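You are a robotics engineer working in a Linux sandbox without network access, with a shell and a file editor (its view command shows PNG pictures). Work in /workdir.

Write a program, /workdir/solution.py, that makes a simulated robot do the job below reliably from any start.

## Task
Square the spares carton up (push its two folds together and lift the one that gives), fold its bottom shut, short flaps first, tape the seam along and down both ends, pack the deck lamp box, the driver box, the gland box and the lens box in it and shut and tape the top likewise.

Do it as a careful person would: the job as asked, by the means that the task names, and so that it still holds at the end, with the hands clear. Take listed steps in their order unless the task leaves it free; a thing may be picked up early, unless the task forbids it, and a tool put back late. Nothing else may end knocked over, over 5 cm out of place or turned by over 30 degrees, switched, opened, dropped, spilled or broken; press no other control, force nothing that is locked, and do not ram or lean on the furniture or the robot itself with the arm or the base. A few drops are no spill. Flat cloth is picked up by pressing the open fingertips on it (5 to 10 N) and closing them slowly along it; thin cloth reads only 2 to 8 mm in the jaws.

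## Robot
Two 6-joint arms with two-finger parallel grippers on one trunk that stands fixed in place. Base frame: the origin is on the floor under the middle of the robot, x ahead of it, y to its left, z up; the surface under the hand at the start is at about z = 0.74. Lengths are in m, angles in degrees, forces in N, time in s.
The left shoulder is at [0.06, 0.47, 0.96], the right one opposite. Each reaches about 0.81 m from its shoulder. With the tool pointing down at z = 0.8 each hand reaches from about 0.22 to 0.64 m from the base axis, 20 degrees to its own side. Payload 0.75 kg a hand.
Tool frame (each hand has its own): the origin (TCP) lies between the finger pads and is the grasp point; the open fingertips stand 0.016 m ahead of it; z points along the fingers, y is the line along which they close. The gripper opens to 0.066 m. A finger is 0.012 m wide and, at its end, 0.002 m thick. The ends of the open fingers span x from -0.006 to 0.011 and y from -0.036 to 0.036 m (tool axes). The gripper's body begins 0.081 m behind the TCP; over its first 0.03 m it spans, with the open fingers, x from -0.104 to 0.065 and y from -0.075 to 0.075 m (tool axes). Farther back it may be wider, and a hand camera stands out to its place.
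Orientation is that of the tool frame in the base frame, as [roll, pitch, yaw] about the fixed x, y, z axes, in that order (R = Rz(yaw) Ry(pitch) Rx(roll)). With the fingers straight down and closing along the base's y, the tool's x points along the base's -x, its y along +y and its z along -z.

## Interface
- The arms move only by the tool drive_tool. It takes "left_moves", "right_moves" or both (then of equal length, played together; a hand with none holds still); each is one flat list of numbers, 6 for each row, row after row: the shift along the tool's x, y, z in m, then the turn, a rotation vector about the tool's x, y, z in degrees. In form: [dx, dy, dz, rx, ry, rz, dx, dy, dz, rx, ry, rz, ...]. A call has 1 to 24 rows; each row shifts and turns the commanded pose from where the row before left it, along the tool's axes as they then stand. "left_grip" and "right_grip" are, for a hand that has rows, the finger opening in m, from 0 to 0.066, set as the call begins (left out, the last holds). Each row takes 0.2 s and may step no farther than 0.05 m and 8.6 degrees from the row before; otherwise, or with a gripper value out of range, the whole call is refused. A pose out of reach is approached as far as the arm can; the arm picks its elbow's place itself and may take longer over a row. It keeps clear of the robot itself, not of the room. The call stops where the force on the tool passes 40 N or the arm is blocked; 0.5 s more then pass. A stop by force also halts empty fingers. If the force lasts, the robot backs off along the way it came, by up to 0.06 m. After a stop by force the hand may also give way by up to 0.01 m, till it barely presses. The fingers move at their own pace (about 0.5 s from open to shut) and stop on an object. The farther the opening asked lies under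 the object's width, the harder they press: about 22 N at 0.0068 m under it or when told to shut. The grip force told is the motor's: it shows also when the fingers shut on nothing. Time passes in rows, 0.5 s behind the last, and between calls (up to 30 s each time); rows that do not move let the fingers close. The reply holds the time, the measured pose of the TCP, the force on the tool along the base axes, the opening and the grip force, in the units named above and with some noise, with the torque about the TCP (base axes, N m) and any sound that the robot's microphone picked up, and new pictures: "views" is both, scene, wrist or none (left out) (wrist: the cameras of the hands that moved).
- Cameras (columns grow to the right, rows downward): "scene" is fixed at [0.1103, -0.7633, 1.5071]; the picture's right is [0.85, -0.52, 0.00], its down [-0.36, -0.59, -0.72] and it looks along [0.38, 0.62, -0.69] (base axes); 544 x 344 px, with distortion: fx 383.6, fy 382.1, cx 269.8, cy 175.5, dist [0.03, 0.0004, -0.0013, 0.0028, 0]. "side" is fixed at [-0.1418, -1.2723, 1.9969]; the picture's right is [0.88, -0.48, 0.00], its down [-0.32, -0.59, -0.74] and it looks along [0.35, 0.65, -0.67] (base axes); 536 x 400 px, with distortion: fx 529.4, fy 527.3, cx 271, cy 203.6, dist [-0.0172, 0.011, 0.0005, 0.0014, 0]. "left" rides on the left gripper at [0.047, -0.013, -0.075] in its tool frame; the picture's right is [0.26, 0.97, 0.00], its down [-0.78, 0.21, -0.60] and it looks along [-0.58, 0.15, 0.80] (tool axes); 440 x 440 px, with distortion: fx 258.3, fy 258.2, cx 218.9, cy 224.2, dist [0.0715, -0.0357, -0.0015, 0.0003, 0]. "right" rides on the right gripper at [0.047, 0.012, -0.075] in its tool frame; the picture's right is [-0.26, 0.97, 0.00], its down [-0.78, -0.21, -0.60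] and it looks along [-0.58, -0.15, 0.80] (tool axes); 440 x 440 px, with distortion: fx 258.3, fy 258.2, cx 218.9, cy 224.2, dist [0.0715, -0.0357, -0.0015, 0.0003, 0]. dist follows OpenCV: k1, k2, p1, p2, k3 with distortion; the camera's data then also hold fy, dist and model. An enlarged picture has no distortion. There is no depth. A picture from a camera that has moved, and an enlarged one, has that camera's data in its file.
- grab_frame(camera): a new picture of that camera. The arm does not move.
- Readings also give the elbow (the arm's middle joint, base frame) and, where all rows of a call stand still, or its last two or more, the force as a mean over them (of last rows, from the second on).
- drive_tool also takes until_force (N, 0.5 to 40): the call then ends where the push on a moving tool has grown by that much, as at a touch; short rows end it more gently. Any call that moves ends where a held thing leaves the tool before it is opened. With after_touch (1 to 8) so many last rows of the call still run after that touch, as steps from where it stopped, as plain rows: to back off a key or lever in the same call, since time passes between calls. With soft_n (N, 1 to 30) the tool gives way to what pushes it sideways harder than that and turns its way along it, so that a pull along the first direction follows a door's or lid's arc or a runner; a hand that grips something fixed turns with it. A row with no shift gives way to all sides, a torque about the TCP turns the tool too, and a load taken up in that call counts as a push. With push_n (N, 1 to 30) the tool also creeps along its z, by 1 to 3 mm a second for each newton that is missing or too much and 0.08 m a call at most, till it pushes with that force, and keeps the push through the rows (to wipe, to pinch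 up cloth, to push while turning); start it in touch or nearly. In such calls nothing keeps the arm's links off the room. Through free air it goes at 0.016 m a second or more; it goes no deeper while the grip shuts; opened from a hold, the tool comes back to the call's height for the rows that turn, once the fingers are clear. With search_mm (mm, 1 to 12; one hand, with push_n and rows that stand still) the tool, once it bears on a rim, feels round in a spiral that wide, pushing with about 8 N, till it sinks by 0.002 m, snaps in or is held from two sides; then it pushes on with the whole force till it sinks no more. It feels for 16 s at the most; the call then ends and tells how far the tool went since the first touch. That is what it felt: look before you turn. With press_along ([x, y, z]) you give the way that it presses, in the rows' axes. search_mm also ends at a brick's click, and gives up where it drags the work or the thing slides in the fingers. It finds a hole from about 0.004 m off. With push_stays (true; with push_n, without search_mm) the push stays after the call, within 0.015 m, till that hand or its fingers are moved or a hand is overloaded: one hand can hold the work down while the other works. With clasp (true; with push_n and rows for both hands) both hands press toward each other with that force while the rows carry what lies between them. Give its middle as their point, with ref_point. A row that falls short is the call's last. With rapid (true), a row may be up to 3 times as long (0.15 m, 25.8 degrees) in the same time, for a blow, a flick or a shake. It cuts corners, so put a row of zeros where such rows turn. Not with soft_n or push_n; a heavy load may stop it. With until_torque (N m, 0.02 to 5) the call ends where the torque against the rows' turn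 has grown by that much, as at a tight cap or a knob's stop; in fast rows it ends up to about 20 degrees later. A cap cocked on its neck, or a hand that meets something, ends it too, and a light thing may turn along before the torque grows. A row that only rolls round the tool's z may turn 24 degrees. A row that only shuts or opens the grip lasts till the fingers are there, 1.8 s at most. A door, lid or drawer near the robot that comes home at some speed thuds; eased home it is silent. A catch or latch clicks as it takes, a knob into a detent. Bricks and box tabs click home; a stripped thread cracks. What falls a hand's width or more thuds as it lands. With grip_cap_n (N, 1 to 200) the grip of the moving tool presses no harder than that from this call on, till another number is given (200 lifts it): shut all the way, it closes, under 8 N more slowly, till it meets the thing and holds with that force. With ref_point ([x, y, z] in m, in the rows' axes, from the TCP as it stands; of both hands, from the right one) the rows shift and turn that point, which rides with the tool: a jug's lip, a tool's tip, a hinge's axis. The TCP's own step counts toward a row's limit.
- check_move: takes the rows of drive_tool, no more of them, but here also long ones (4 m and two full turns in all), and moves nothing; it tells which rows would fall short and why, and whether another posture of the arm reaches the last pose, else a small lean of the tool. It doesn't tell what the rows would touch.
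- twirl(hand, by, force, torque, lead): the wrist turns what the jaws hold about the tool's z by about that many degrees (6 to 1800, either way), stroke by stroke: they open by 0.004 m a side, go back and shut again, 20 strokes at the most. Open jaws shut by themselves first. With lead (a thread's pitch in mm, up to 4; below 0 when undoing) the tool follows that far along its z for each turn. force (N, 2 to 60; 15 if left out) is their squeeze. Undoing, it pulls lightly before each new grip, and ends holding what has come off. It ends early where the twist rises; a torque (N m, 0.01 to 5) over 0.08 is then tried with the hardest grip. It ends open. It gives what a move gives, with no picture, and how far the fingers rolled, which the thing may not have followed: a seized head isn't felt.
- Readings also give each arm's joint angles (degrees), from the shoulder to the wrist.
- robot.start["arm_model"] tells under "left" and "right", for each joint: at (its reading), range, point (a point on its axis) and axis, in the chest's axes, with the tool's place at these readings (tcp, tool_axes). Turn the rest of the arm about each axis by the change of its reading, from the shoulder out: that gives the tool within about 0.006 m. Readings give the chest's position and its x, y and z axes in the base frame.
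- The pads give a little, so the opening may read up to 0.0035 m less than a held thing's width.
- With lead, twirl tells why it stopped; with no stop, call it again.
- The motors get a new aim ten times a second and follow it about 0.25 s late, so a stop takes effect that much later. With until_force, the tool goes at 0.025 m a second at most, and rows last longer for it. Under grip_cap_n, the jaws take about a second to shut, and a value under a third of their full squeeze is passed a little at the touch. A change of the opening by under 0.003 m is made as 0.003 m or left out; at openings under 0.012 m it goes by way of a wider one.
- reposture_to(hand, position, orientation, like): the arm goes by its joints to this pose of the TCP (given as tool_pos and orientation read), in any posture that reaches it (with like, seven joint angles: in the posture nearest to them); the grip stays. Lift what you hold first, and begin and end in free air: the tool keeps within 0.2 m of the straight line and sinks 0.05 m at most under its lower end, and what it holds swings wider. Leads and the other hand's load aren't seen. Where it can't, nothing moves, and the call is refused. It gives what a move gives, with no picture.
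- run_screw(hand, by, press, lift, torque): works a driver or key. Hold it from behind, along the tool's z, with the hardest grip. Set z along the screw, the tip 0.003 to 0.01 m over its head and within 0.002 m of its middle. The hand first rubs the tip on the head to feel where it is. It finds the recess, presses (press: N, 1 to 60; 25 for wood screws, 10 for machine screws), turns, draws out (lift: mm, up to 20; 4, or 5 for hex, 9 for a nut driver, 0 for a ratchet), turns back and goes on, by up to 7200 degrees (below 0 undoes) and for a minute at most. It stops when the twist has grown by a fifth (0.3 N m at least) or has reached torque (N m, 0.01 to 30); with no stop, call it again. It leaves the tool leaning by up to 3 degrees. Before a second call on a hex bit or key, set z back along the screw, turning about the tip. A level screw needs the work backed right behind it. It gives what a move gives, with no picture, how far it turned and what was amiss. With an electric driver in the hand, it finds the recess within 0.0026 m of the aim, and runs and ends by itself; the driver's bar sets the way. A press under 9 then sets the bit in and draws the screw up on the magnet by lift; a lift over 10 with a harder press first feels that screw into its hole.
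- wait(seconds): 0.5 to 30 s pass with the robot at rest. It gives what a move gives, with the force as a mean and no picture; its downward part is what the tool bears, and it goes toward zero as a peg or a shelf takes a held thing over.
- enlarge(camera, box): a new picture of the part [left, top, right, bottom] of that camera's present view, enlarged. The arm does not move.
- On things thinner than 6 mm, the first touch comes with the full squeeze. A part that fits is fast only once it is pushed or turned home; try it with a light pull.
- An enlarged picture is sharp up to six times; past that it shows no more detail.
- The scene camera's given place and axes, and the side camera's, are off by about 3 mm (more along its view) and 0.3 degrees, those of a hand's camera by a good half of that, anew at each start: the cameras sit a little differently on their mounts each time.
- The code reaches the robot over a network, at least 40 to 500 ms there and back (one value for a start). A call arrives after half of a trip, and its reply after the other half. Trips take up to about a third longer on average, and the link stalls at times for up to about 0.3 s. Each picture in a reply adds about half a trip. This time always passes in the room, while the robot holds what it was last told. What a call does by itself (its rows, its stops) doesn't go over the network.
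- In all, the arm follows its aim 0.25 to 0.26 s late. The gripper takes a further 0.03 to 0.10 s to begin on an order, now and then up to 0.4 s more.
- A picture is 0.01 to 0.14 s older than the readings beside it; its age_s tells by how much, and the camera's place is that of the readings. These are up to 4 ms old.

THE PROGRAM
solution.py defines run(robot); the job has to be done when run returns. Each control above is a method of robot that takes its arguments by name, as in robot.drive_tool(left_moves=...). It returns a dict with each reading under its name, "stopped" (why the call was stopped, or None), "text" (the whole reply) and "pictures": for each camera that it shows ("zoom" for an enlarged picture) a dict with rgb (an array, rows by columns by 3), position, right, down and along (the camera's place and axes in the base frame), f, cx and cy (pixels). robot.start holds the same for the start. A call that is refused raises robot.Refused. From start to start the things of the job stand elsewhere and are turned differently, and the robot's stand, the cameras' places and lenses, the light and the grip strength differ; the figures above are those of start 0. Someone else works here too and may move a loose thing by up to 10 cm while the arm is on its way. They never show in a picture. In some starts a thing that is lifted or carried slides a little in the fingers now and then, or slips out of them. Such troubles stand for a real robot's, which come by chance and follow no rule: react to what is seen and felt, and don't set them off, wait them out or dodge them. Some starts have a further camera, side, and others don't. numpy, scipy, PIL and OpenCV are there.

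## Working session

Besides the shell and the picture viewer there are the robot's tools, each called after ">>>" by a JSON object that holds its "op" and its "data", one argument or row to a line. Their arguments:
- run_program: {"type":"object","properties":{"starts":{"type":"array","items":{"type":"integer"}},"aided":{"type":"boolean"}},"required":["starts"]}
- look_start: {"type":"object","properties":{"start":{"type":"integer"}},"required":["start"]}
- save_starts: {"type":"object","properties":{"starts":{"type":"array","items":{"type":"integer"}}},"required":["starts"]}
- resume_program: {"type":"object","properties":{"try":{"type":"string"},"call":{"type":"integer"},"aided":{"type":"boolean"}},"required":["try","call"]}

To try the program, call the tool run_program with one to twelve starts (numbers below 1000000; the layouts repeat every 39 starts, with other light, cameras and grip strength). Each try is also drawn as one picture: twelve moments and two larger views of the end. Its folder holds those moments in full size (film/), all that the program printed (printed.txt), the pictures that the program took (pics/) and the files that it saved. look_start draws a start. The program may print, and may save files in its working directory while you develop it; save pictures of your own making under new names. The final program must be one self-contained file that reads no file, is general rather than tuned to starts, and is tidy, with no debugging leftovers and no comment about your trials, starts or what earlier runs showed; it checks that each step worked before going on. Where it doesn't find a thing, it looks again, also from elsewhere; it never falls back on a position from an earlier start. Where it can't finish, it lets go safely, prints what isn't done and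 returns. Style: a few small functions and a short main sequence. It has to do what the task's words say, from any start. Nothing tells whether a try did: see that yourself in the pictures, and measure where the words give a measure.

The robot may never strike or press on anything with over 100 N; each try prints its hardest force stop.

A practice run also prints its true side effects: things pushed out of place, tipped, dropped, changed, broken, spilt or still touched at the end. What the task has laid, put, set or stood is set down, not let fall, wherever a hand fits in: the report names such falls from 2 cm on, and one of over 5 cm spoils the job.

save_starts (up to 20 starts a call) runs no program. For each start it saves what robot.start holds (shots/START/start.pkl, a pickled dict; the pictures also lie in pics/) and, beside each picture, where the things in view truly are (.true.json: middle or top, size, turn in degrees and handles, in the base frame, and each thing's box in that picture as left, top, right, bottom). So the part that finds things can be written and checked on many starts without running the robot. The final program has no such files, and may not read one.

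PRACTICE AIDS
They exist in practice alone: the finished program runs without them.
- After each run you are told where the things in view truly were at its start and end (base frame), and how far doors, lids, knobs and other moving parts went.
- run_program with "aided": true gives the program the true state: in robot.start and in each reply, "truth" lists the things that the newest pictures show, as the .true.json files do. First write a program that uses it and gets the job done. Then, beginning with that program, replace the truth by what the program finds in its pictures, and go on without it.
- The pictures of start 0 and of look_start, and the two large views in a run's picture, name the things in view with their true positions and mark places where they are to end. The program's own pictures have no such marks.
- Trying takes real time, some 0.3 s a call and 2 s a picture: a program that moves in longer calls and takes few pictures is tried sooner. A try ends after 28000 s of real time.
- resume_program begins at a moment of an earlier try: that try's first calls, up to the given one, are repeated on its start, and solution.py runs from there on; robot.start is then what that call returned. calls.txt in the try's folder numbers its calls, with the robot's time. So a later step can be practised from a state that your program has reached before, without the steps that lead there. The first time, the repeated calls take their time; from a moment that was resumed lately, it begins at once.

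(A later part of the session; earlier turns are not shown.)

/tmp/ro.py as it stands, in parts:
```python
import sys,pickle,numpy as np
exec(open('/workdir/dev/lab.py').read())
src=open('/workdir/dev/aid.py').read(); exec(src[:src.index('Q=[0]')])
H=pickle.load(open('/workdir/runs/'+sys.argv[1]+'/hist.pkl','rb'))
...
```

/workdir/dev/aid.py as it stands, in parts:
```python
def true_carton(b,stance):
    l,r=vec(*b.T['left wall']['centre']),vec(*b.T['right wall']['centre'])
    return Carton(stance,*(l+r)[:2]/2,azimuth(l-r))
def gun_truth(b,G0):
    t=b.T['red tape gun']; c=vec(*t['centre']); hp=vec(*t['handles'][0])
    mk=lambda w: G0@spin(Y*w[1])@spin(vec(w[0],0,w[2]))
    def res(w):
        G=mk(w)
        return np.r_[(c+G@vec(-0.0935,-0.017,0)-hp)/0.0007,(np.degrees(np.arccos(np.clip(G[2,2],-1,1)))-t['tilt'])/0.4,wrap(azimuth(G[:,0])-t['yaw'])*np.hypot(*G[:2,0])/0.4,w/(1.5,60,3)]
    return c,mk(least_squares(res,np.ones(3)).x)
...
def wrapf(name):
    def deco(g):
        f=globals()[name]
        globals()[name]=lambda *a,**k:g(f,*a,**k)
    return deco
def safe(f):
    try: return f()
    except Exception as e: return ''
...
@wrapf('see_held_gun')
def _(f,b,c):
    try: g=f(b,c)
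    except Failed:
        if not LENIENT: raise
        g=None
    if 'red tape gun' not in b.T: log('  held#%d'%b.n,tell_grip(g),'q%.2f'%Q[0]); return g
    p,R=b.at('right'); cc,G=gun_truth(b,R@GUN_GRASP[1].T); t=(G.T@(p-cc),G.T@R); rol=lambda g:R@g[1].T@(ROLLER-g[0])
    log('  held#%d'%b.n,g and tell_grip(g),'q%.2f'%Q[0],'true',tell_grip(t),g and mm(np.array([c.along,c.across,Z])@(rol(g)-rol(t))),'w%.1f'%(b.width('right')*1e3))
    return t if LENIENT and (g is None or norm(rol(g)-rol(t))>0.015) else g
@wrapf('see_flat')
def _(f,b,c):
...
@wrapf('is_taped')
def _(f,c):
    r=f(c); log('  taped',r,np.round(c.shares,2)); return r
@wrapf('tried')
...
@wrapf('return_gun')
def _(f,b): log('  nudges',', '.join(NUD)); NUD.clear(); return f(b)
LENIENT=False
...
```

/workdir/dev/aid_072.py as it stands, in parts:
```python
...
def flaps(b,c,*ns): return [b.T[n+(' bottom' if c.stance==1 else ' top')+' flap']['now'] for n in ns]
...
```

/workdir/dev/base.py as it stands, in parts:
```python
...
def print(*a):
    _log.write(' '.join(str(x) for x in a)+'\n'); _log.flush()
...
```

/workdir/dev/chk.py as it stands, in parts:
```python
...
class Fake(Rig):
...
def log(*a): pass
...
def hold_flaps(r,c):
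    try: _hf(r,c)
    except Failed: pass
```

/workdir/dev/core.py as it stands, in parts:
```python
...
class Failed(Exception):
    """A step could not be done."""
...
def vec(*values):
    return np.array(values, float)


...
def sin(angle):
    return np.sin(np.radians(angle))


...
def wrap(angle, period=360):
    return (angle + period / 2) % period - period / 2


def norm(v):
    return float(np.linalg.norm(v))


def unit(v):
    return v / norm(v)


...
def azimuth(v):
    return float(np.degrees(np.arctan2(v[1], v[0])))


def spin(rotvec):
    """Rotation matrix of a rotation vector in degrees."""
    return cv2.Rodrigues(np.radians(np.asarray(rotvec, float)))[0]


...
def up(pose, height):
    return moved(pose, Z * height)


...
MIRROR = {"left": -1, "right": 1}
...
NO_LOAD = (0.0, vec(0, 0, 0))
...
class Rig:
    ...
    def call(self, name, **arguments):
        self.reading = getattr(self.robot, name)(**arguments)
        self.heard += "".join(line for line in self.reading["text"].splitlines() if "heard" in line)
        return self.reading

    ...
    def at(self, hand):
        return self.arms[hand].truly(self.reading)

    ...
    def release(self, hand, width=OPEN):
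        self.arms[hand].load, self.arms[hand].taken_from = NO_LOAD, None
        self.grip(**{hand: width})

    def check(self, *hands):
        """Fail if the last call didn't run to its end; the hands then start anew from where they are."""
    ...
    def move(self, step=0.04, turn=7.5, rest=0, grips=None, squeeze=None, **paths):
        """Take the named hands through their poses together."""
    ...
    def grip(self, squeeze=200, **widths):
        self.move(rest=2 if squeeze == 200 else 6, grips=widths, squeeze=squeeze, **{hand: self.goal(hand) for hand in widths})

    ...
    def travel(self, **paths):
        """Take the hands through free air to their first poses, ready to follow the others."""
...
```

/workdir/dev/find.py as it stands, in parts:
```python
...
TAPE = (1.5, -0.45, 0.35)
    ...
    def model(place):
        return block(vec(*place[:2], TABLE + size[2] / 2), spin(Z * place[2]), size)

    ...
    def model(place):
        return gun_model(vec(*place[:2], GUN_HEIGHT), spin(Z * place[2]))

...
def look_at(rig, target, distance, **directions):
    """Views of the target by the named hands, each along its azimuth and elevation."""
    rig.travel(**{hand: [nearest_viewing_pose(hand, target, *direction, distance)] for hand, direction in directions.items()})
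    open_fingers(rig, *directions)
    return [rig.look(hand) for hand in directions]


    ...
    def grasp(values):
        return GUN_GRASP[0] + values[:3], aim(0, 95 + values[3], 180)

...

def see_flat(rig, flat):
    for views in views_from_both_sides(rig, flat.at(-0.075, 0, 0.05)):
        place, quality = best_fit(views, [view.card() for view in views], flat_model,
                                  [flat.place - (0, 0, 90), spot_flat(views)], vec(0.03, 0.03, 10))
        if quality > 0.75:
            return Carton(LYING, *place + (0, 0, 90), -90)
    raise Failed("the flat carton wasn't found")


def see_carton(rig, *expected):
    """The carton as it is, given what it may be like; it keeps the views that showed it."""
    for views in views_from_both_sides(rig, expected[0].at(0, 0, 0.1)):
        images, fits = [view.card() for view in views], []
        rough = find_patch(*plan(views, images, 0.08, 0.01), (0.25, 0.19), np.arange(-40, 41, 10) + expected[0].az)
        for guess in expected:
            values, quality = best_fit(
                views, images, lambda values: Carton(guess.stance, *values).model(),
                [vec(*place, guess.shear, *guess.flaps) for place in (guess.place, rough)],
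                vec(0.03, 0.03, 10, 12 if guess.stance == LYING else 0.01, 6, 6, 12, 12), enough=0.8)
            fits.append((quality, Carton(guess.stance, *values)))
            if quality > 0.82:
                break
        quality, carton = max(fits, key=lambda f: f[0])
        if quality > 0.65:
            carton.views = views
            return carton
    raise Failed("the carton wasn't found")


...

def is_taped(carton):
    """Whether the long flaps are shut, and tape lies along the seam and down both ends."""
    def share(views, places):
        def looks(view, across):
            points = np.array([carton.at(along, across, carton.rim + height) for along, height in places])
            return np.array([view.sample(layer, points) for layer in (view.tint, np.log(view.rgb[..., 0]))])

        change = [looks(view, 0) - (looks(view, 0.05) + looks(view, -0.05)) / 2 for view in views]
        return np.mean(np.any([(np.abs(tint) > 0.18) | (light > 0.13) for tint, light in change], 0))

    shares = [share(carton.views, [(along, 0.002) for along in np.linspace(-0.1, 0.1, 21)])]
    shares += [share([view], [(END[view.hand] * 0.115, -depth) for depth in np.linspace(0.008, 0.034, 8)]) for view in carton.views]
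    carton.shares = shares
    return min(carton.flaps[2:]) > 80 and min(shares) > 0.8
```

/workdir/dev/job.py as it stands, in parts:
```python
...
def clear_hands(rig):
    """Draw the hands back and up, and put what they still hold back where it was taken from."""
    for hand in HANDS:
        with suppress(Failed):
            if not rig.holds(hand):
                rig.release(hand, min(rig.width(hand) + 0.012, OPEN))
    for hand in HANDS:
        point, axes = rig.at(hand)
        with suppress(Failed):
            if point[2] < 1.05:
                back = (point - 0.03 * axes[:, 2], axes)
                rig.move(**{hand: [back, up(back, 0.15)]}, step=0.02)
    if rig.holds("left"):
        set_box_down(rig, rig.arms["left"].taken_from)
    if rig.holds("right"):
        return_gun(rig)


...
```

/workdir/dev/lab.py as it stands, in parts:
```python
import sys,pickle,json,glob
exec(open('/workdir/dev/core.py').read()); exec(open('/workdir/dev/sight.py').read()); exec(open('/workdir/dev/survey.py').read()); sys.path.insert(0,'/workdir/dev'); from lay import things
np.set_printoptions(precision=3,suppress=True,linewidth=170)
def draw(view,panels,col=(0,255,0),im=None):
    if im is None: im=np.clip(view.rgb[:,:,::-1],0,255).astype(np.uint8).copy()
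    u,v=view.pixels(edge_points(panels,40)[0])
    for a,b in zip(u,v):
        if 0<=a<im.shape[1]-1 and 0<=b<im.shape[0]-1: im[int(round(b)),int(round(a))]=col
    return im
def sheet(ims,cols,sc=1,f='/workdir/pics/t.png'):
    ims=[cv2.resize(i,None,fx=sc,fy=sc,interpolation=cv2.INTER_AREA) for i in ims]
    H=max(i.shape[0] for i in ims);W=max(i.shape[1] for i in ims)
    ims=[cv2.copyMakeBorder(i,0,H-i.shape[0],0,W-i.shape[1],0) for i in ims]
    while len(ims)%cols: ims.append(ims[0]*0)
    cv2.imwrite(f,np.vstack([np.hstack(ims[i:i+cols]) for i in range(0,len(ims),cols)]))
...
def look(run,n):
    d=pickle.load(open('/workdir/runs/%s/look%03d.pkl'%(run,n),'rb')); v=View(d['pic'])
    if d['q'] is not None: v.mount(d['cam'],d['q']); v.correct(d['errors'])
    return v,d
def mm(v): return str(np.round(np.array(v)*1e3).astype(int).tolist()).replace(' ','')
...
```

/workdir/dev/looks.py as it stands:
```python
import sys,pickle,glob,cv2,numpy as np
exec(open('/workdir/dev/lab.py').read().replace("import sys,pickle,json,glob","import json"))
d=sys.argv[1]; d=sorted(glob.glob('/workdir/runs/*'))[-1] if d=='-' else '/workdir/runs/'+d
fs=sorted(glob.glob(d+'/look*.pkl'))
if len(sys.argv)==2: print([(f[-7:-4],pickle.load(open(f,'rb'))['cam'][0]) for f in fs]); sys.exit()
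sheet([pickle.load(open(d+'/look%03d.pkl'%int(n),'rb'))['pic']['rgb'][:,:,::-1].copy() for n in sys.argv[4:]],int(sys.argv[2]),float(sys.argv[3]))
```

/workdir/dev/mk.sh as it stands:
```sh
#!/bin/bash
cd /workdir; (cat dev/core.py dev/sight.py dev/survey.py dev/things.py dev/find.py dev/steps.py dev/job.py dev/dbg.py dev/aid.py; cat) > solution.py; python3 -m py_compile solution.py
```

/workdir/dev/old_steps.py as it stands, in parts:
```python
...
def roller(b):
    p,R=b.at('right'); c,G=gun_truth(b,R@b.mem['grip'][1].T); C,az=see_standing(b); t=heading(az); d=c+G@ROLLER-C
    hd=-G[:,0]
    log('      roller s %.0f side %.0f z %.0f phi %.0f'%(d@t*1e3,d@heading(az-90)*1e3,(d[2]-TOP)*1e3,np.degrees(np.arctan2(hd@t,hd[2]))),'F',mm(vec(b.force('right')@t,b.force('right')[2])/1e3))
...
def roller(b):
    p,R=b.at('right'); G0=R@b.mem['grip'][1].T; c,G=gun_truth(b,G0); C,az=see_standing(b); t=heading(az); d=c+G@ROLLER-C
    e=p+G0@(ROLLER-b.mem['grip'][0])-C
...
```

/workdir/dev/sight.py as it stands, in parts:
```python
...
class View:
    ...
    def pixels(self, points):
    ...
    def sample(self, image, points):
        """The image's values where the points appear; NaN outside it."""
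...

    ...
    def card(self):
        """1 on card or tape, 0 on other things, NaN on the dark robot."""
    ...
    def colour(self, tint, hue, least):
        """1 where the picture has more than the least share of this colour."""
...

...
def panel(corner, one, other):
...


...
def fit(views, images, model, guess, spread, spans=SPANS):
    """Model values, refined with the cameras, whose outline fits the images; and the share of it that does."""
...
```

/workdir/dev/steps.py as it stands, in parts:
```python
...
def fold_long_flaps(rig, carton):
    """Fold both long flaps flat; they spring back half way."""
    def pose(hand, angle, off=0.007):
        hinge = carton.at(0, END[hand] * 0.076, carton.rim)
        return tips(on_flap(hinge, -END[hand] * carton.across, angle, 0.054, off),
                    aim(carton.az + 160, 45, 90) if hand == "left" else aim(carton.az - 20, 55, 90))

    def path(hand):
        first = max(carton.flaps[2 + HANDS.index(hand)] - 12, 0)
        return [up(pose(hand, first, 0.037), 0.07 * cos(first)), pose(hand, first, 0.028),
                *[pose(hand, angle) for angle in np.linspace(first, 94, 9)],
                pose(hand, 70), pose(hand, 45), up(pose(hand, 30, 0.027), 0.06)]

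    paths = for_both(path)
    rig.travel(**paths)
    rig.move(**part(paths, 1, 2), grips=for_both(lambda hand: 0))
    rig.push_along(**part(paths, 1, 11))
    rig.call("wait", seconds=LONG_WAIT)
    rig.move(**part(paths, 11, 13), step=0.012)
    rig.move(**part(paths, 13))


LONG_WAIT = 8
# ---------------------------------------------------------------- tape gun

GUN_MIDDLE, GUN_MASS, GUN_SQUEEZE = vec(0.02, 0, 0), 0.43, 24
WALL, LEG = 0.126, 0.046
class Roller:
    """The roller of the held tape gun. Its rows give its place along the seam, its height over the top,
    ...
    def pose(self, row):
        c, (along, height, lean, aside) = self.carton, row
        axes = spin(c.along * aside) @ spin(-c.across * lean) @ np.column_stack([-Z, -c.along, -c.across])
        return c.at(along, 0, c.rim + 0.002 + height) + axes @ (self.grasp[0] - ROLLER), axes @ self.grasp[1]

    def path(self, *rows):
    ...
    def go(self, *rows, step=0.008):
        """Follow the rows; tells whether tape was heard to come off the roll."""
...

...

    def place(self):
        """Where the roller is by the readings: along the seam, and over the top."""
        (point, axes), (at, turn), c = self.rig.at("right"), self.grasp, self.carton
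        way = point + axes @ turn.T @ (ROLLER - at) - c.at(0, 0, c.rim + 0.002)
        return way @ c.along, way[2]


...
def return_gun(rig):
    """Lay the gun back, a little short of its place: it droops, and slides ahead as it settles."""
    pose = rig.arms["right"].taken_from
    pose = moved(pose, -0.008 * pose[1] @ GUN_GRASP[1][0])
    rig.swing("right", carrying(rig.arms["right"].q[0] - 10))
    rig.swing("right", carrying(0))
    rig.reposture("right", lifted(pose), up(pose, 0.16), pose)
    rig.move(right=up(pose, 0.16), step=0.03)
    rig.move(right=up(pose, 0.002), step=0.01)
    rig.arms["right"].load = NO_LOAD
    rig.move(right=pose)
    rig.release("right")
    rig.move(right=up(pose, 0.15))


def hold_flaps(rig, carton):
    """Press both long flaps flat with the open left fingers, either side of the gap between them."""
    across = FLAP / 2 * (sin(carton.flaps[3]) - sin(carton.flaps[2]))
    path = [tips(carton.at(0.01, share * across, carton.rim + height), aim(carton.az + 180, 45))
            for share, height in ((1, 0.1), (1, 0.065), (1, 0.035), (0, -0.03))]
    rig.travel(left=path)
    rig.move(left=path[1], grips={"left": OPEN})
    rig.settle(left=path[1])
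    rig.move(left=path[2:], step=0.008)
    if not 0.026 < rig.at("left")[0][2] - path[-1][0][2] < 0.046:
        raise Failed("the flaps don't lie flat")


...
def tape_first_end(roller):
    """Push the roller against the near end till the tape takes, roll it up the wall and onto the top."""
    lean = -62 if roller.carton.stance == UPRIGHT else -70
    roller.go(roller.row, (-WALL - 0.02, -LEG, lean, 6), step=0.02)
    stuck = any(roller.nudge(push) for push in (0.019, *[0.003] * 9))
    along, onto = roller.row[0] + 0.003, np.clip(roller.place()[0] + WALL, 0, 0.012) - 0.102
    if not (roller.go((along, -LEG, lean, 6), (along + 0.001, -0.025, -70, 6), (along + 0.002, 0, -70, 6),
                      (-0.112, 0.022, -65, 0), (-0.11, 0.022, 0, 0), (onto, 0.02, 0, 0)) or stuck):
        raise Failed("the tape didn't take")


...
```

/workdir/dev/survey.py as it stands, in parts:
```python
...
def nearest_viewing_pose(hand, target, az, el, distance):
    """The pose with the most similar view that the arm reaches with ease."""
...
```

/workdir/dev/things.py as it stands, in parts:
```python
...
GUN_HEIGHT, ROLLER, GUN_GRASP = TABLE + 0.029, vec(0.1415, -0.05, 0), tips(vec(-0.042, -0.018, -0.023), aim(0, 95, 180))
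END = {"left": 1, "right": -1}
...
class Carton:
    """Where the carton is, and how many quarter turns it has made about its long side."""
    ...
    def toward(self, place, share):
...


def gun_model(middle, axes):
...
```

>>> {"op": "resume_program", "data": {
  "try": "076_start0",
  "call": 223,
  "aided": true
}}

```text
start 0: the program ran to its end; ended at 400 s after 29 calls; force stops 0; side effects: wj carton back bottom is still touched; wj carton front bottom is still touched; wj gun is still touched; picture: runs/077_start0/film.png
truly, at the start (base frame, m): spares carton middle [0.434, -0.234, 0.742], turned -100.0 degrees; deck lamp box middle [0.365, -0.034, 0.761], turned -167.0 degrees; spares carton inside top [0.39, -0.227, 0.818], turned -100.0 degrees; driver box middle [0.467, -0.026, 0.755], turned -89.0 degrees; gland box middle [0.399, 0.186, 0.756], turned -107.0 degrees; lens box middle [0.571, 0.065, 0.753], turned -167.0 degrees; spares carton left bottom flap middle [0.356, -0.185, 0.748], turned to 0.0 degrees (shut 90.0, open 0.0); spares carton front bottom flap middle [0.346, -0.219, 0.742], turned to 0.0 degrees (shut 90.0, open 0.0); spares carton left wall middle [0.439, -0.2, 0.748], turned to 2.0 degrees (shut 90.0, open 0.0); spares carton back bottom flap middle [0.321, -0.367, 0.751], turned to 0.0 degrees (shut 90.0, open 0.0); spares carton back wall middle [0.409, -0.382, 0.751], turned to 178.0 degrees (shut 90.0, open 0.0); spares carton right bottom flap middle [0.319, -0.402, 0.744], turned to -0.0 degrees (shut 90.0, open 0.0); spares carton left top flap middle [0.523, -0.214, 0.748], turned to 0.0 degrees (shut 90.0, open 0.0); spares carton front top flap middle [0.521, -0.249, 0.742], turned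 to 0.0 degrees (shut 90.0, open 0.0); spares carton right wall middle [0.403, -0.417, 0.744], turned to 2.0 degrees (shut 90.0, open 0.0); spares carton back top flap middle [0.496, -0.397, 0.751], turned to 0.0 degrees (shut 90.0, open 0.0)
truly, at the end (base frame, m): spares carton middle [0.287, -0.146, 0.866], turned -61.0 degrees; deck lamp box middle [0.459, 0.292, 0.761], turned -179.0 degrees; spares carton inside top [0.354, -0.108, 0.911], turned -61.0 degrees; driver box middle [0.377, 0.294, 0.755], turned -90.0 degrees; gland box middle [0.3, 0.292, 0.756], turned -180.0 degrees; lens box middle [0.543, 0.295, 0.753], turned 90.0 degrees; spares carton back bottom flap middle [0.388, -0.09, 0.917], turned to 90.3 degrees (shut 90.0, open 0.0); spares carton front bottom flap middle [0.32, -0.127, 0.917], turned to 90.3 degrees (shut 90.0, open 0.0); spares carton left bottom flap middle [0.318, -0.044, 0.913], turned to 90.0 degrees (shut 90.0, open 0.0); red tape gun middle [0.438, -0.241, 1.088], turned 33.0 degrees; spares carton right bottom flap middle [0.39, -0.173, 0.913], turned to 90.0 degrees (shut 90.0, open 0.0); spares carton back wall middle [0.421, -0.071, 0.866], turned to 90.3 degrees (shut 90.0, open 0.0); spares carton left wall middle [0.299, -0.011, 0.866], turned to 89.7 degrees (shut 90.0, open 0.0); spares carton right wall middle [0.409, -0.206, 0.866], turned to 89.7 degrees (shut 90.0, open 0.0); spares carton back top flap middle [0.42, -0.071, 0.778], turned to 1.0 degrees (shut 90.0, open 0.0); spares carton front top flap middle [0.287, -0.146, 0.778], turned to 1.0 degrees (shut 90.0, open 0.0)
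truly, parts that move: spares carton left bottom flap turns from 90 (shut) to 0 (open) degrees: 0 at the start, -11.4 to 143.5 on the way, 90 at the end; spares carton front bottom flap turns from 90 (shut) to 0 (open) degrees: 0 at the start, 0 to 90.3 on the way, 90.3 at the end; spares carton left wall turns from 90 (shut) to 0 (open) degrees: 2 at the start, 2 to 135 on the way, 89.7 at the end; spares carton back bottom flap turns from 90 (shut) to 0 (open) degrees: 0 at the start, 0 to 90.3 on the way, 90.3 at the end; spares carton back wall turns from 90 (shut) to 0 (open) degrees: 178 at the start, 45 to 178 on the way, 90.3 at the end; spares carton right bottom flap turns from 90 (shut) to 0 (open) degrees: -0 at the start, -10.9 to 140.7 on the way, 90 at the end; spares carton left top flap turns from 90 (shut) to 0 (open) degrees: 0 at the start, 0 to 0 on the way, 0 at the end; spares carton front top flap turns from 90 (shut) to 0 (open) degrees: 0 at the start, -1.2 to 1 on the way, 1 at the end
```

```bash
cd /workdir; d=$(ls runs | tail -1); echo $d; cat runs/$d/log.txt; python3 dev/looks.py $d
```

```text
077_start0
resumed 0.0220 ../076_start0/hist.pkl call 223
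== s_x after call 223 t 357.8
  held#229 [-42,-18,-7] el85 q0.46 true [-44,-10,-7] el86 [-8,3,-4] w22.0
  held#234 [-44,-18,-10] el100 q0.45 true [-45,-10,-7] el97 [-10,-13,-3] w22.0
row 240 (-0.17, 0.035, -40, 0)
row 242 (-0.15, 0.02, -70, 6)
row 244 (-0.146, -0.046, -70, 6)
row 246 (-0.15, 0.025, -65, 0)
row 248 (-0.13, 0.025, 0, 0)
row 250 (-0.105, 0.025, 0, 0)
[('229', 'l'), ('234', 'l'), ('240', 'l'), ('242', 'l'), ('244', 'l'), ('246', 'l'), ('248', 'l'), ('250', 'l'), ('251', 'r')]
```

```bash
cd /workdir; python3 dev/looks.py 077_start0 4 0.9 234 240 242 244 246 248 250 251
```

```text
(no output)
```

View /workdir/pics/t.png

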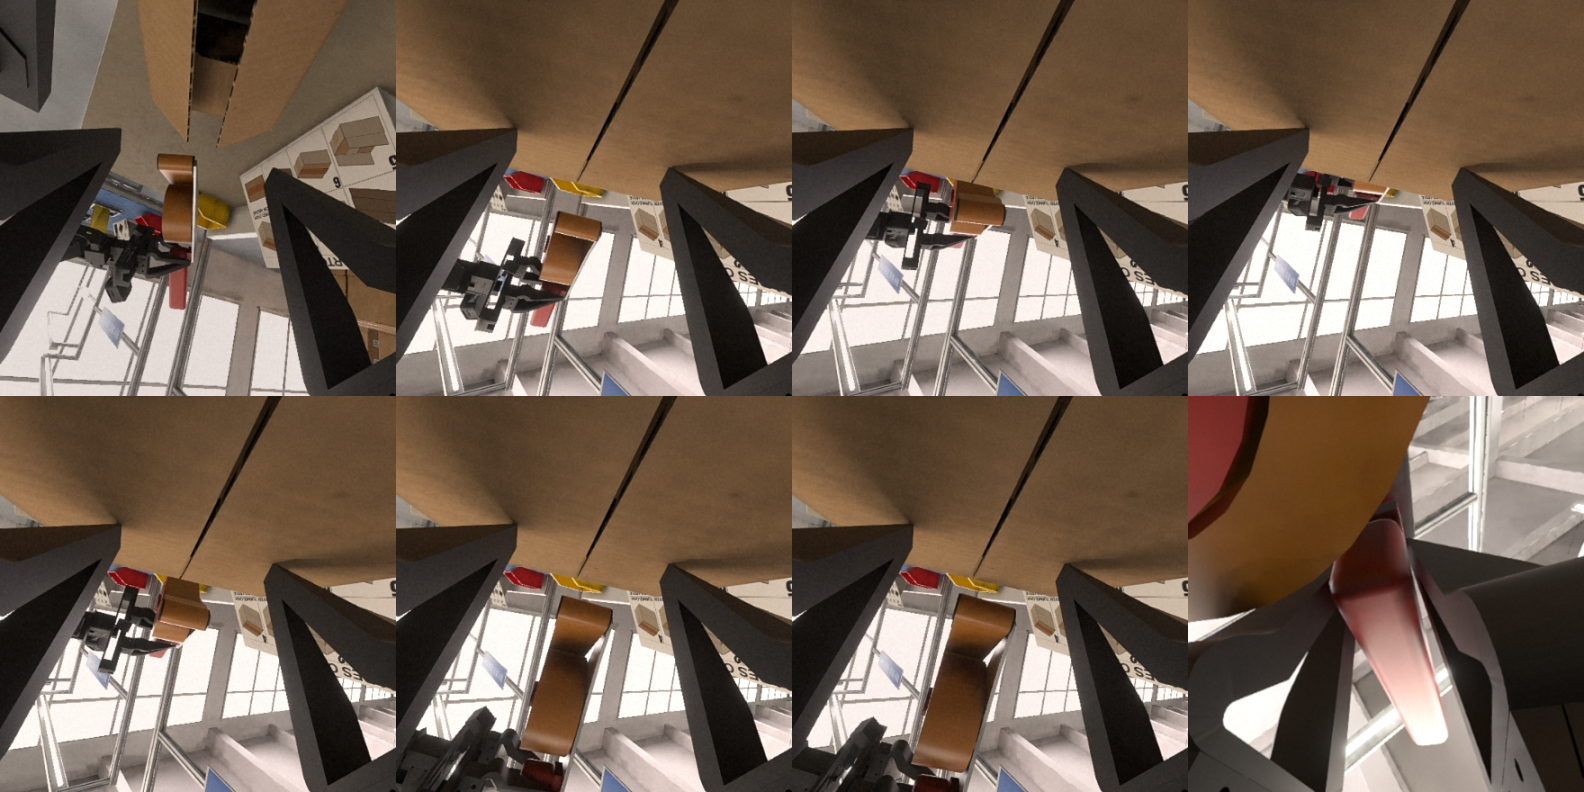

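```bash
cd /workdir; python3 /tmp/ro.py 077_start0 236 252; cat > /tmp/sm.py <<'E'
import sys
exec(open('/workdir/dev/lab.py').read())
src=open('/workdir/dev/aid.py').read(); exec(src[:src.index('Q=[0]')])
class B: pass
run=sys.argv[1]; ims=[]
for n in map(int,sys.argv[2:]):
    v,d=look(run,n); c=Carton(*d['mem']['c']); g=d['mem']['grasp']; p,R=d['hands']['right']
    G=R@g[1].T; o=p-G@g[0]
    ims.append((v.colour(*TAPE)*255).astype(np.uint8)[...,None].repeat(3,2)//2+np.clip(v.rgb[:,:,::-1],0,255).astype(np.uint8)//2)
    draw(v,gun_model(o,G)[-1:],im=ims[-1]); draw(v,np.array([panel(c.at(-0.113,0,c.rim+0.002),0.15*c.along,0.02*c.across)]),(255,0,0),ims[-1])
    u,w=v.pixels((o+G@ROLLER)[None]); cv2.circle(ims[-1],(int(u[0]),int(w[0])),2,(0,0,255),-1)
    print(n,v.tint[100,220],v.hue[100,220])
sheet(ims,3,1.1)
E
python3 /tmp/sm.py 077_start0 240 242 250
```

```text
236 383 l roller [-175,-33,37] lean 40 aside 9 grip [-45,-10,-8] el97 rot-0 e [-1,0,-4] F [0,-1,-4] FL [0,0,2] rw [0,0,0] lw [0,0,0] 53 50
237 384 l roller [-175,-33,37] lean 40 aside 9 grip [-45,-10,-8] el97 rot-0 e [-1,0,-4] F [1,0,-3] FL [1,0,2] rw [0,0,0] lw [0,0,0] 53 50
238 387 l roller [-174,-35,37] lean 40 aside 9 grip [-46,-10,-8] el97 rot-0 e [-1,-1,-5] F [1,-1,-2] FL [-2,0,16] rw [0,0,0] lw [0,0,0] 90 90
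239 389 r roller [-173,15,37] lean 39 aside -3 grip [-46,-10,-8] el97 rot-0 e [0,0,-1] F [-1,0,0] FL [-2,0,18] rw [0,0,0] lw [0,0,0] 90 90
241 391 r roller [-153,18,22] lean 69 aside 5 grip [-49,-11,-9] el97 rot0 e [1,0,0] F [0,1,-1] FL [-2,0,18] rw [0,0,0] lw [0,0,0] 90 90
243 392 r roller [-149,15,-45] lean 69 aside 5 grip [-48,-11,-8] el97 rot-0 e [1,-1,0] F [2,-2,0] FL [-1,0,19] rw [0,0,0] lw [0,0,0] 90 90
245 394 r roller [-154,16,28] lean 64 aside -2 grip [-48,-11,-8] el97 rot-0 e [0,-1,0] F [-1,1,-8] FL [-1,0,19] rw [0,0,0] lw [0,0,0] 90 90
247 398 r roller [-131,18,28] lean 0 aside -4 grip [-40,-11,-10] el96 rot0 e [0,1,-1] F [0,0,-7] FL [0,0,18] rw [0,0,0] lw [0,0,0] 90 90
249 399 r roller [-107,18,28] lean 0 aside -4 grip [-40,-11,-10] el96 rot0 e [-1,0,-1] F [-2,-5,-5] FL [-1,-1,18] rw [0,0,0] lw [0,0,0] 90 90
251 399 r roller [-107,18,28] lean 0 aside -4 grip [-40,-11,-10] el96 rot0 e [-1,0,-1] F [-2,-5,-5] FL [-1,-1,18] rw [0,0,0] lw [0,0,0] 90 90
240 0.6743102 -0.087712765
242 0.65822124 -0.07408905
250 0.6736493 -0.08849192
```

View /workdir/pics/t.png

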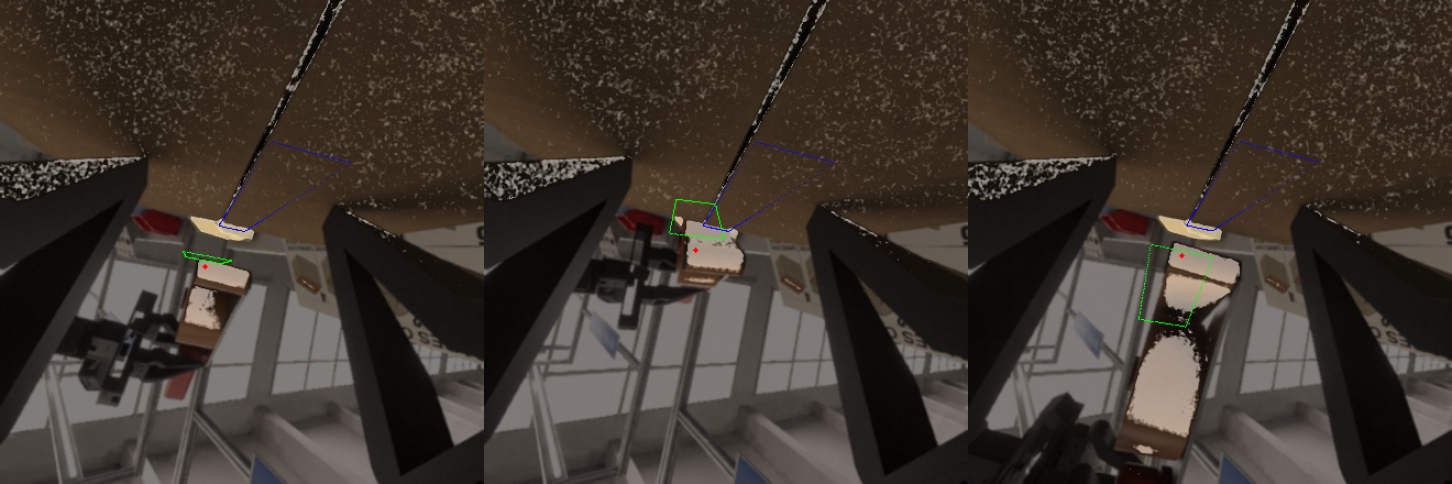

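```bash
cd /workdir; python3 - <<'E'
import re
def sub(f,a,b):
    s=open(f).read(); assert s.count(a)==1,(f,a,s.count(a)); open(f,'w').write(s.replace(a,b))
# find
s=open('dev/find.py').read()
s=s[:s.index('def is_taped')]+'''def is_taped(rig, carton):
    """Whether the long flaps are shut, and tape lies along the seam and down both ends."""
    def share(views, places):
        def looks(view, across):
            points = np.array([carton.at(along, across, carton.rim + height) for along, height in places])
            return np.array([view.sample(layer, points) for layer in (view.tint, np.log(view.rgb[..., 0]))])

        change = [looks(view, 0) - (looks(view, 0.05) + looks(view, -0.05)) / 2 for view in views]
        return np.mean(np.any([(np.abs(tint) > 0.18) | (light > 0.13) for tint, light in change], 0))

    if min(carton.flaps[2:]) < 80:
        return False
    views = look_at(rig, carton.at(0, 0, carton.rim), 0.44, left=(carton.az - 180, 45), right=(carton.az - 10, 45))
    fit(views, [view.card() for view in views], lambda place: carton.toward(place, 1).model(), carton.place, vec(0.003, 0.003, 1))
    shares = [share(views, [(along, 0.002) for along in np.linspace(-0.1, 0.1, 21)])]
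    shares += [share([view], [(END[view.hand] * 0.115, -depth) for depth in np.linspace(0.008, 0.034, 8)]) for view in views]
    carton.shares = shares
    return min(shares) > 0.8
'''
s=s.replace('''def see_flat(rig, flat):''','''def off_seam(view, carton, roller):
    """How far aside of the seam the view shows the tape on the roller, whose place is roughly known."""
    def band(image, points, half, margin, reach):
        steps = np.arange(-reach - half - margin, reach + half + margin + 1) / 1000
        profile = np.nanmean(view.sample(image, points[:, None] + steps[:, None] * carton.across), 0)
        scores = np.convolve(profile, np.pad(np.full(2 * half + 1, 1 / (2 * half + 1)), margin, constant_values=-0.5 / margin), "valid")
        return (scores.argmax() - reach) / 1000, scores.max()

    seam, dark = band(-np.log(view.rgb[..., 0]), np.linspace(*[carton.at(along, 0, carton.rim + 0.002) for along in (-0.06, 0)], 12), 1, 4, 14)
    brown = np.clip(view.tint / 0.3 - 0.8, 0, 1) * (np.abs(view.hue + 0.2) < 0.6)
    tape, clear = band(brown, roller + np.outer(np.linspace(0, 0.04, 20), Z), 24, 8, 36)
    view.scores = seam, dark, tape, clear
    if not clear > 0.25:
        raise Failed("the tape gun's roller wasn't seen")
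    return (roller - carton.at(0, 0, 0)) @ carton.across + tape - seam * (dark > 0.25)


def see_flat(rig, flat):''')
s=s.replace('''    """The carton as it is, given what it may be like; it keeps the views that showed it."""''','''    """The carton as it is, given what it may be like."""''').replace('''            carton.views = views
''','')
open('dev/find.py','w').write(s)
# steps
f='dev/steps.py'
sub(f,'''        return c.at(along, 0, c.rim + 0.002 + height) + axes @ (self.grasp[0] - ROLLER), axes @ self.grasp[1]
''','''        point = c.at(along, GUN_SAG * max(sin(lean), 0), c.rim + 0.002 + height)
        return point + axes @ (self.grasp[0] - ROLLER), axes @ self.grasp[1]
''')
sub(f,'''GUN_MIDDLE, GUN_MASS, GUN_SQUEEZE = vec(0.02, 0, 0), 0.43, 24''','''GUN_MIDDLE, GUN_MASS, GUN_SQUEEZE, GUN_SAG = vec(0.02, 0, 0), 0.43, 24, 0.012''')
sub(f,'''    def place(self):
        """Where the roller is by the readings: along the seam, and over the top."""
        (point, axes), (at, turn), c = self.rig.at("right"), self.grasp, self.carton
        way = point + axes @ turn.T @ (ROLLER - at) - c.at(0, 0, c.rim + 0.002)
        return way @ c.along, way[2]
''','''    def point(self):
        (point, axes), (at, turn) = self.rig.at("right"), self.grasp
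        return point + axes @ turn.T @ (ROLLER - at)

    def place(self):
        """Where the roller is by the readings: along the seam, and over the top."""
        way = self.point() - self.carton.at(0, 0, self.carton.rim + 0.002)
        return way @ self.carton.along, way[2]

    def centre(self):
        """Tilt the gun till the left camera shows the roller in line with the seam."""
        for _ in range(4):
            self.go(self.row)
            off, (at, turn) = off_seam(self.rig.look("left"), self.carton, self.point()), self.grasp
            if abs(off) < 0.005:
                return
            self.grasp = at, spin(-Y * np.degrees(off / (ROLLER - at)[0])) @ turn
        raise Failed("the roller couldn't be lined up with the seam")
''')
sub(f,'''    roller.go(roller.row, (-WALL - 0.02, -LEG, lean, 6), step=0.02)
''','''    roller.go((-WALL - 0.02, -LEG, lean, 6), step=0.02)
''')
sub(f,'''    hold_flaps(rig, carton)
    tape_first_end(roller)
''','''    hold_flaps(rig, carton)
    roller.centre()
    tape_first_end(roller)
    roller.centre()
''')
sub(f,'''    rig.move(right=up(pose, 0.002), step=0.01)
    rig.arms["right"].load = NO_LOAD
    rig.move(right=pose)
    rig.release("right")
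''','''    with suppress(Failed):
        rig.move(right=up(pose, 0.002), step=0.01)
        rig.arms["right"].load = NO_LOAD
        rig.move(right=pose)
    rig.release("right")
''')
sub(f,'''    rig.call("wait", seconds=LONG_WAIT)''','''    rig.call("wait", seconds=8)''')
sub(f,'''LONG_WAIT = 8
''','')
sub('dev/core.py','''        self.grip(**{hand: width})

    def check''','''        with suppress(Failed):
            self.grip(**{hand: width})

    def check''')
sub('dev/job.py','is_taped(carton)','is_taped(rig, carton)')
sub('dev/aid.py','''def _(f,c):
    r=f(c); log('  taped',r,np.round(c.shares,2)); return r''','''def _(f,b,c):
    r=f(b,c); log('  taped#%d'%b.n,r,np.round(getattr(c,'shares',0),2)); return r
def true_roller(b,c):
    cc,G=gun_truth(b,b.at('right')[1]@GUN_GRASP[1].T); t=true_carton(b,c.stance)
    return np.array([t.along,t.across,Z])@(cc+G@ROLLER-t.at(0,0,t.rim+0.002)),np.degrees(np.arcsin(G[2,2]))
@wrapf('off_seam')
def _(f,v,c,p):
    b=RIG[0]; r=None; b.mem['roller']=p; pickle.dump((c.stance,c.place,p),open('roller%03d.pkl'%b.n,'wb'))
    try: r=f(v,c,p); return r
    finally: log('  off#%d'%b.n,r and round(r*1e3),'seam %.0f/%.2f tape %.0f/%.2f'%tuple(vec(*v.scores)*(1e3,1,1e3,1)),safe(lambda:'true %s %.0f'%(mm(true_roller(b,c)[0]),true_roller(b,c)[1])))''')
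sub('dev/aid.py','''def _(f,b): log('  nudges',', '.join(NUD)); NUD.clear(); return f(b)''','''def _(f,b): log('  nudges',', '.join(NUD),'| across',*ACR); NUD.clear(); ACR.clear(); return f(b)
_go=Roller.go; ACR=[]
def _g2(s,*a,**k):
    r=_go(s,*a,**k); x=safe(lambda:'%.0f'%(true_roller(s.rig,s.carton)[0][1]*1e3))
    if not ACR or ACR[-1]!=x: ACR.append(x)
    return r
Roller.go=_g2''')
E
cat > /tmp/sm2.py <<'E'
import sys
exec(open('/workdir/dev/lab.py').read())
run=sys.argv[1]
for n in map(int,sys.argv[2:]):
    v,d=look(run,n); c=Carton(*d['mem']['c']); g=d['mem']['grasp']; p,R=d['hands']['right']
    G=R@g[1].T; o=p-G@g[0]
    try: print(n,off_seam(v,c,o+G@ROLLER),v.scores)
    except Failed: print(n,'failed',v.scores)
E
python3 /tmp/sm2.py 077_start0 240 242 246 248 250; cat dev/chk.py | head -60; cat /tmp/c1.py
```

```text
240 0.013642589743908418 (np.float64(-0.001), np.float64(0.4083019097646079), np.float64(0.014), np.float64(0.7020597363433045))
242 0.005421005847891326 (np.float64(-0.001), np.float64(0.4070899287859602), np.float64(0.004), np.float64(0.37577149432095486))
246 0.004508763616521432 (np.float64(-0.001), np.float64(0.3957055807113652), np.float64(0.005), np.float64(0.48283863118231973))
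248 0.016198022672558782 (np.float64(-0.001), np.float64(0.41866930325826024), np.float64(0.015), np.float64(0.7725489563176129))
250 0.017005788982769762 (np.float64(-0.001), np.float64(0.42090084155400653), np.float64(0.015), np.float64(0.7549394623513632))
import sys
for f in ('core','sight','survey','things','find','steps','job','body'): exec(open('/workdir/dev/%s.py'%f).read())
sys.path.insert(0,'/workdir/dev'); from lay import things
from scipy.spatial import cKDTree
np.set_printoptions(precision=3,suppress=True,linewidth=170)
class R0:
    class Refused(Exception): pass
_HP={}
def hp(w):
    w=round(w,3)
    if w not in _HP: _HP[w]=hand_points(w,0.012)
    return _HP[w]
def ring(c,r,h):
    return np.array([[c[0]+r*cos(a),c[1]+r*sin(a),z] for a in range(0,360,20) for z in (-h,0,h)])
GUNP=np.vstack([ring((0.034,0.0095),0.053,0.027),ring((0.1415,-0.05),0.011,0.027),box_points((-0.1535,-0.024,-0.029,-0.007,-0.017,0.017),0.015),box_points((0.08,0.14,-0.05,-0.02,-0.027,0.027),0.015)])
def capsule(a,b,r):
    d=unit(b-a); e=unit(np.cross(d,vec(0.3,0.2,0.9))); f=np.cross(d,e)
    return np.array([a+(b-a)*s+r*(e*cos(k)+f*sin(k)) for s in np.linspace(0,1,14) for k in range(0,360,45)])
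def boxdist(P,c,R,half):
    d=np.abs((P-c)@R)-half
    return (np.linalg.norm(np.maximum(d,0),axis=1)+np.minimum(d.max(1),0)).min()
class Fake(Rig):
    def __init__(s):
        s.robot=R0; s.arms={}; s.w={h:OPEN for h in HANDS}; s.S=[]; s.gun=None; s.t=0; s.obs={}; s.k=0; s.notes=[]
        for h in HANDS:
            a=Arm.__new__(Arm); a.hand=h; a.load=NO_LOAD; a.taken_from=None; a.errors=np.zeros(12); a.way=np.zeros(6); a.sure=True
            a.q=best_posture(h,[HOME[h]])[1]; a.sent=a.command(HOME[h],a.q); s.arms[h]=a
        s.heard='rip'; s.reading={'stopped':None,'text':'','right_gripper_force':27}
    def at(s,h): return s.goal(h)
    def force(s,h): return np.zeros(3)
    def width(s,h): return s.w[h]
    def rec(s,q=None):
        qq={h:s.arms[h].q.copy() for h in HANDS}; qq.update(q or {})
        s.S.append((qq,dict(s.w),s.gun if s.arms['right'].load[0] else None,s.k))
    def rows_to(s,c): s.rec(); return super().rows_to(c)
    def move(s,**k):
        s.k+=1; s.w.update(k.get('grips') or {}); return super().move(**k)
    def strain(s,h): return vec(max(0.752+0.016-s.goal(h)[0][2],0)/0.004,0)
    def call(s,name,**k):
        if name=='drive_tool': s.t+=0.8+0.2*max(len(v) for n,v in k.items() if 'moves' in n)/6
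        if name=='wait': s.t+=k['seconds']
        if name=='reposture_to':
            h=k['hand']; q=np.delete(k['like'],2); q0=s.arms[h].q; s.k+=1; s.t+=3; s.notes.append('jump %s k%d %s'%(h[0],s.k,(q-q0).round()))
            for x in np.linspace(q0,q,int(np.abs(q-q0).max()/6)+2): s.rec({h:x})
        return s.reading
    def report(s,tag,obs={},show=True,lim=0.02):
        res={}
        def put(n,v,k):
            if n not in res or v<res[n][0]: res[n]=(v,k)
        for q,w,gun,k in s.S:
            PP={}
            for h in HANDS:
                e,wr,p,_,_,R=chain(h,q[h]); H=hp(w[h]); body=H[:,2]<-0.03
                parts={h[0].upper()+'tip':H[~body]@R.T+p,h[0].upper()+'hand':H[body]@R.T+p,h[0].upper()+'arm':np.vstack([capsule(e,wr,0.04),capsule((e+SHOULDER[h])/2,e,0.04)])}
                if h=='right' and gun is not None: parts['gun']=((GUNP-gun[0])@gun[1])@R.T+p
                PP[h]=parts
                put(h[0]+' joint',min((q[h]-JOINT_LOW).min(),(JOINT_HIGH-q[h]).min())/1000,k); put(h[0]+' reach',REACH-norm(wr-SHOULDER[h]),k)
                for n,pts in parts.items():
                    put(n+'-table',pts[:,2].min()-TABLE,k)
                    put(n+'-platform',boxdist(pts,vec(-0.12,0,0.79),np.eye(3),vec(0.3,0.65,0.04)),k)
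exec(open('/workdir/dev/chk.py').read())
e=float(sys.argv[1]); P=Places(e)
b=Fake(); O={'boxes':PARKED}
if e<0.19: O['leaf']=leaflet()
def do(tag,f,*a,**obs):
    try: f(b,*a)
    except Failed as e: print(tag,'FAILED',e,'k',b.k)
    b.notes=[n.split('[')[0] for n in b.notes]; b.report(tag,{**O,**obs},lim=0.012) if b.S else 0
A=Carton(LYING,*P.squaring,-90); do('watch',watch,A); do('square',square_up,A);do('watch',watch,A); do('tumble',tumble,A,P.bottom_up)
B=Carton(BOTTOM_UP,*P.bottom_up); do('watch',watch,B,c=solid(B,0.254))
do('slide',slide,B,P.taping); B=Carton(BOTTOM_UP,*P.taping); do('watch',watch,B,c=solid(B,0.254))
def seam(b,B):
    G=vec(0.26+e,-0.6,15); take_gun(b,G); lay_tape(b,B)
def shut(B):
    do('short',fold_short_flaps,B,c=shell(B,0,B.rim+0.076,False)); do('watch',watch,B,c=solid(B,B.rim+0.076))
    do('long',fold_long_flaps,B,c=solid(B,B.rim)); do('watch',watch,B,c=solid(B,B.rim+0.054))
    do('tape',seam,B); do('watch',watch,B,c=solid(B,B.rim))
shut(B)
do('tumble',tumble,B,P.on_side); C=Carton(ON_SIDE,*P.on_side); do('watch',watch,C,c=solid(C,0.154,0.09,-0.037))
do('tumble',tumble,C,P.upright); D=Carton(UPRIGHT,*P.upright); do('watch',watch,D,c=solid(D,0.18)); do('slide',slide,D,P.packing); D=Carton(UPRIGHT,*P.packing); do('watch',watch,D,c=solid(D,0.18))
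b.travel(right=[HOME['right']]); O={}
def pk(b,n,*a): b.travel(left=[nearest_viewing_pose('left',vec(0.36,0.25,TABLE),-45,62,0.48)]); pack(b,n,*a)
for n,x in zip(BOXES,P.parking[0]+vec(0,0.24,0.08,0.16)): do('pack',pk,n,vec(x,0.285,90),D,wall=shell(D,0,0.103),flap=shell(D,0.103,0.179))
for az,el in ((-60, 88), (-20, 82), (-80, 80)):
    v=nearest_viewing_pose('left',D.at(0,0,0.03),az,el,0.44); print('inside',v[0]+v[1]@vec(0.047,-0.013,-0.075)-D.at(0,0,0.03))
do('watch',watch,D,c=solid(D,0.18))
do('slide',slide,D,P.taping); D=Carton(UPRIGHT,*P.taping); do('watch',watch,D,c=solid(D,0.18))
shut(D)
```

```bash
cd /workdir; sed -n '60,$p' dev/chk.py
```

```text
                    put(n+'-platform',boxdist(pts,vec(-0.12,0,0.79),np.eye(3),vec(0.3,0.65,0.04)),k)
                    for on,bs in obs.items():
                        for b in bs: put(n+'-'+on,boxdist(pts,*b),k)
            for ln,lp in PP['left'].items():
                tr=cKDTree(lp)
                for rn,rp in PP['right'].items(): put(ln+'/'+rn,tr.query(rp)[0].min(),k)
        o=['%s %.0f@%d'%(n,v*1e3,k) for n,(v,k) in res.items() if v<lim]
        if show: print('%-10s t%.0f'%(tag,s.t),'; '.join(o),*s.notes)
        s.S=[]; s.k=0; s.t=0; s.notes=[]; return res
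def leaflet(x=0.465,y=-0.242,yaw=-7.3):
    R=spin(Z*yaw)@spin(Y*30); return [(vec(x,y,TABLE)+R@vec(0.02,0,0.15),R,vec(0.02,0.21,0.15))]
def static(b,h,poses,gun=None):
    m,q=best_posture(h,poses)
    if m==-360: return False
    b.gun=gun; b.arms['right'].load=(0.43,np.zeros(3)) if gun else NO_LOAD
    for p in poses: q=nearest_posture(h,p,q); b.rec({h:q})
    return m
def solid(c,h,half_w=0.077,w0=0): return [(c.at(0,w0,h/2),np.column_stack([c.along,-c.across,Z]),vec(0.113,half_w,h/2))]
def shell(c,lo,hi,ends=True):
    R=np.column_stack([c.along,-c.across,Z]); m=(lo+hi)/2; hh=(hi-lo)/2
    return [(c.at(0,s*0.086,m),R,vec(0.113,0.012,hh)) for s in (1,-1)]+[(c.at(s*0.122,0,m),R,vec(0.012,0.076,hh)) for s in (1,-1) if ends]
PARKED=[(vec(0.4,0.285,0.761),np.eye(3),vec(0.15,0.044,0.021))]
HELD=[(vec(-0.048,-0.018,-0.008),aim(0,105,180))]
def see_held_gun(rig,c):
    rig.travel(left=[nearest_viewing_pose('left',rig.at("right")[0]-0.04*Z,c.az+180,35,0.45)]); rig.gun=HELD[0]; return rig.gun
def close_in(rig,hand,place,spot,grasp_at,lift):
    g=grasp_at(place)
    if g is None: raise Failed('no grasp')
    rig.travel(**{hand:[hover(g),up(g,0.05),g,up(g,lift)]}); rig.move(**{hand:[up(g,0.05),g]},step=0.025,grips={hand:OPEN}); return g
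def take_box(rig,name,place,grasp_at,lift):
    g=close_in(rig,'left',place,None,partial(grasp_at,name),lift); rig.w['left']=BOXES[name][1]; rig.move(left=up(g,lift)); return g
def take_gun(rig,place):
    g=close_in(rig,'right',place,None,on_gun,0.15); rig.w['right']=0.022; rig.gun=GUN_GRASP; rig.arms['right'].taken_from=g; rig.arms['right'].load=(0.43,np.zeros(3)); rig.move(right=lifted(g))
def watch(b,c): b.travel(**{h:[nearest_viewing_pose(h,c.at(0,0,0.1),58*MIRROR[h],50,0.43)] for h in HANDS}); b.w={h:OPEN for h in HANDS}
def log(*a): pass
Roller.place=lambda s:(max(s.row[0]-0.008,-0.126),max(s.row[1],0.005) if abs(s.row[0])<0.11 and abs(s.row[2])<20 else s.row[1])
_go=Roller.go
def _go2(s,*r,**k):
    if s.row[0]>0.105 and s.row[2]>70 and s.row[1]<0:
        s.rig.gun=(s.rig.gun[0],spin(Z*15)@HELD[0][1]); s.rig.w['right']=0.022+(0.005 if s.row[0]<0.095 else 0)
    _go(s,*r,**k); return s.row[0]>-0.118
Roller.go=_go2
_hf=hold_flaps
def hold_flaps(r,c):
    try: _hf(r,c)
    except Failed: pass
```

```bash
cd /workdir; cat >> dev/chk.py <<'E'
def off_seam(v,c,p): return 0.0
Fake.look=lambda s,c:None
def watch_tape(b,c):
    P={'left':nearest_viewing_pose('left',c.at(0,0,c.rim),c.az-180,45,0.44),'right':nearest_viewing_pose('right',c.at(0,0,c.rim),c.az-10,45,0.44)}
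    for h,p in P.items():
        d=c.at(0,0,c.rim)-(p[0]+p[1]@vec(0.047,0.012*MIRROR[h],-0.075)); b.notes.append('%s az%+.0f el%.0f d%.2f'%(h,wrap(azimuth(d)-c.az,180),np.degrees(np.arcsin(-unit(d)[2])),norm(d)))
    b.travel(**{h:[p] for h,p in P.items()})
E
sed -i "s/do('tape',seam,B); do('watch',watch,B,c=solid(B,B.rim))/do('tape',seam,B); do('watch',watch,B,c=solid(B,B.rim)); do('watch_tape',watch_tape,B,c=solid(B,B.rim))/" /tmp/c1.py
(python3 /tmp/c1.py 0.17 | grep -A3 "^tape") & (python3 /tmp/c1.py 0.30 | grep -A3 "^tape" > /tmp/o2); wait; cat /tmp/o2
```

```text
tape       t108 Rtip-table 5@2; gun-table -3@38; Larm/gun 12@33 jump r k1  jump r k4  jump r k5  jump r k34  jump r k35  jump r k36 
watch      t6  jump r k1 
watch_tape t2 r joint 10@1 left az+0 el45 d0.44 right az-10 el45 d0.44
tumble     t20 r joint 10@1; Rtip-leaf 12@2 jump l k1  jump r k2 
--
tape       t108 l joint 9@23; r joint 4@17; Rtip-table 5@2; Rhand-platform 6@26; gun-table -3@38 jump r k1  jump r k4  jump r k5  jump r k34  jump r k35  jump r k36 
watch      t6  jump r k1 
watch_tape t2  left az+0 el45 d0.44 right az-10 el45 d0.44
tape       t108 Rtip-table 5@2; gun-table -3@38 jump r k1  jump r k4  jump r k5  jump r k34  jump r k35  jump r k36 
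watch      t6  jump r k1 
watch_tape t2  left az+0 el45 d0.44 right az-20 el39 d0.44
tumble     t20 r joint 9@3 jump l k1  jump r k2 
--
tape       t108 l joint 11@23; Rtip-table 5@2; Rhand-platform 6@26; gun-table -3@38 jump r k1  jump r k4  jump r k5  jump r k34  jump r k35  jump r k36 
watch      t6  jump r k1 
watch_tape t2  left az+0 el45 d0.44 right az-10 el45 d0.44
```

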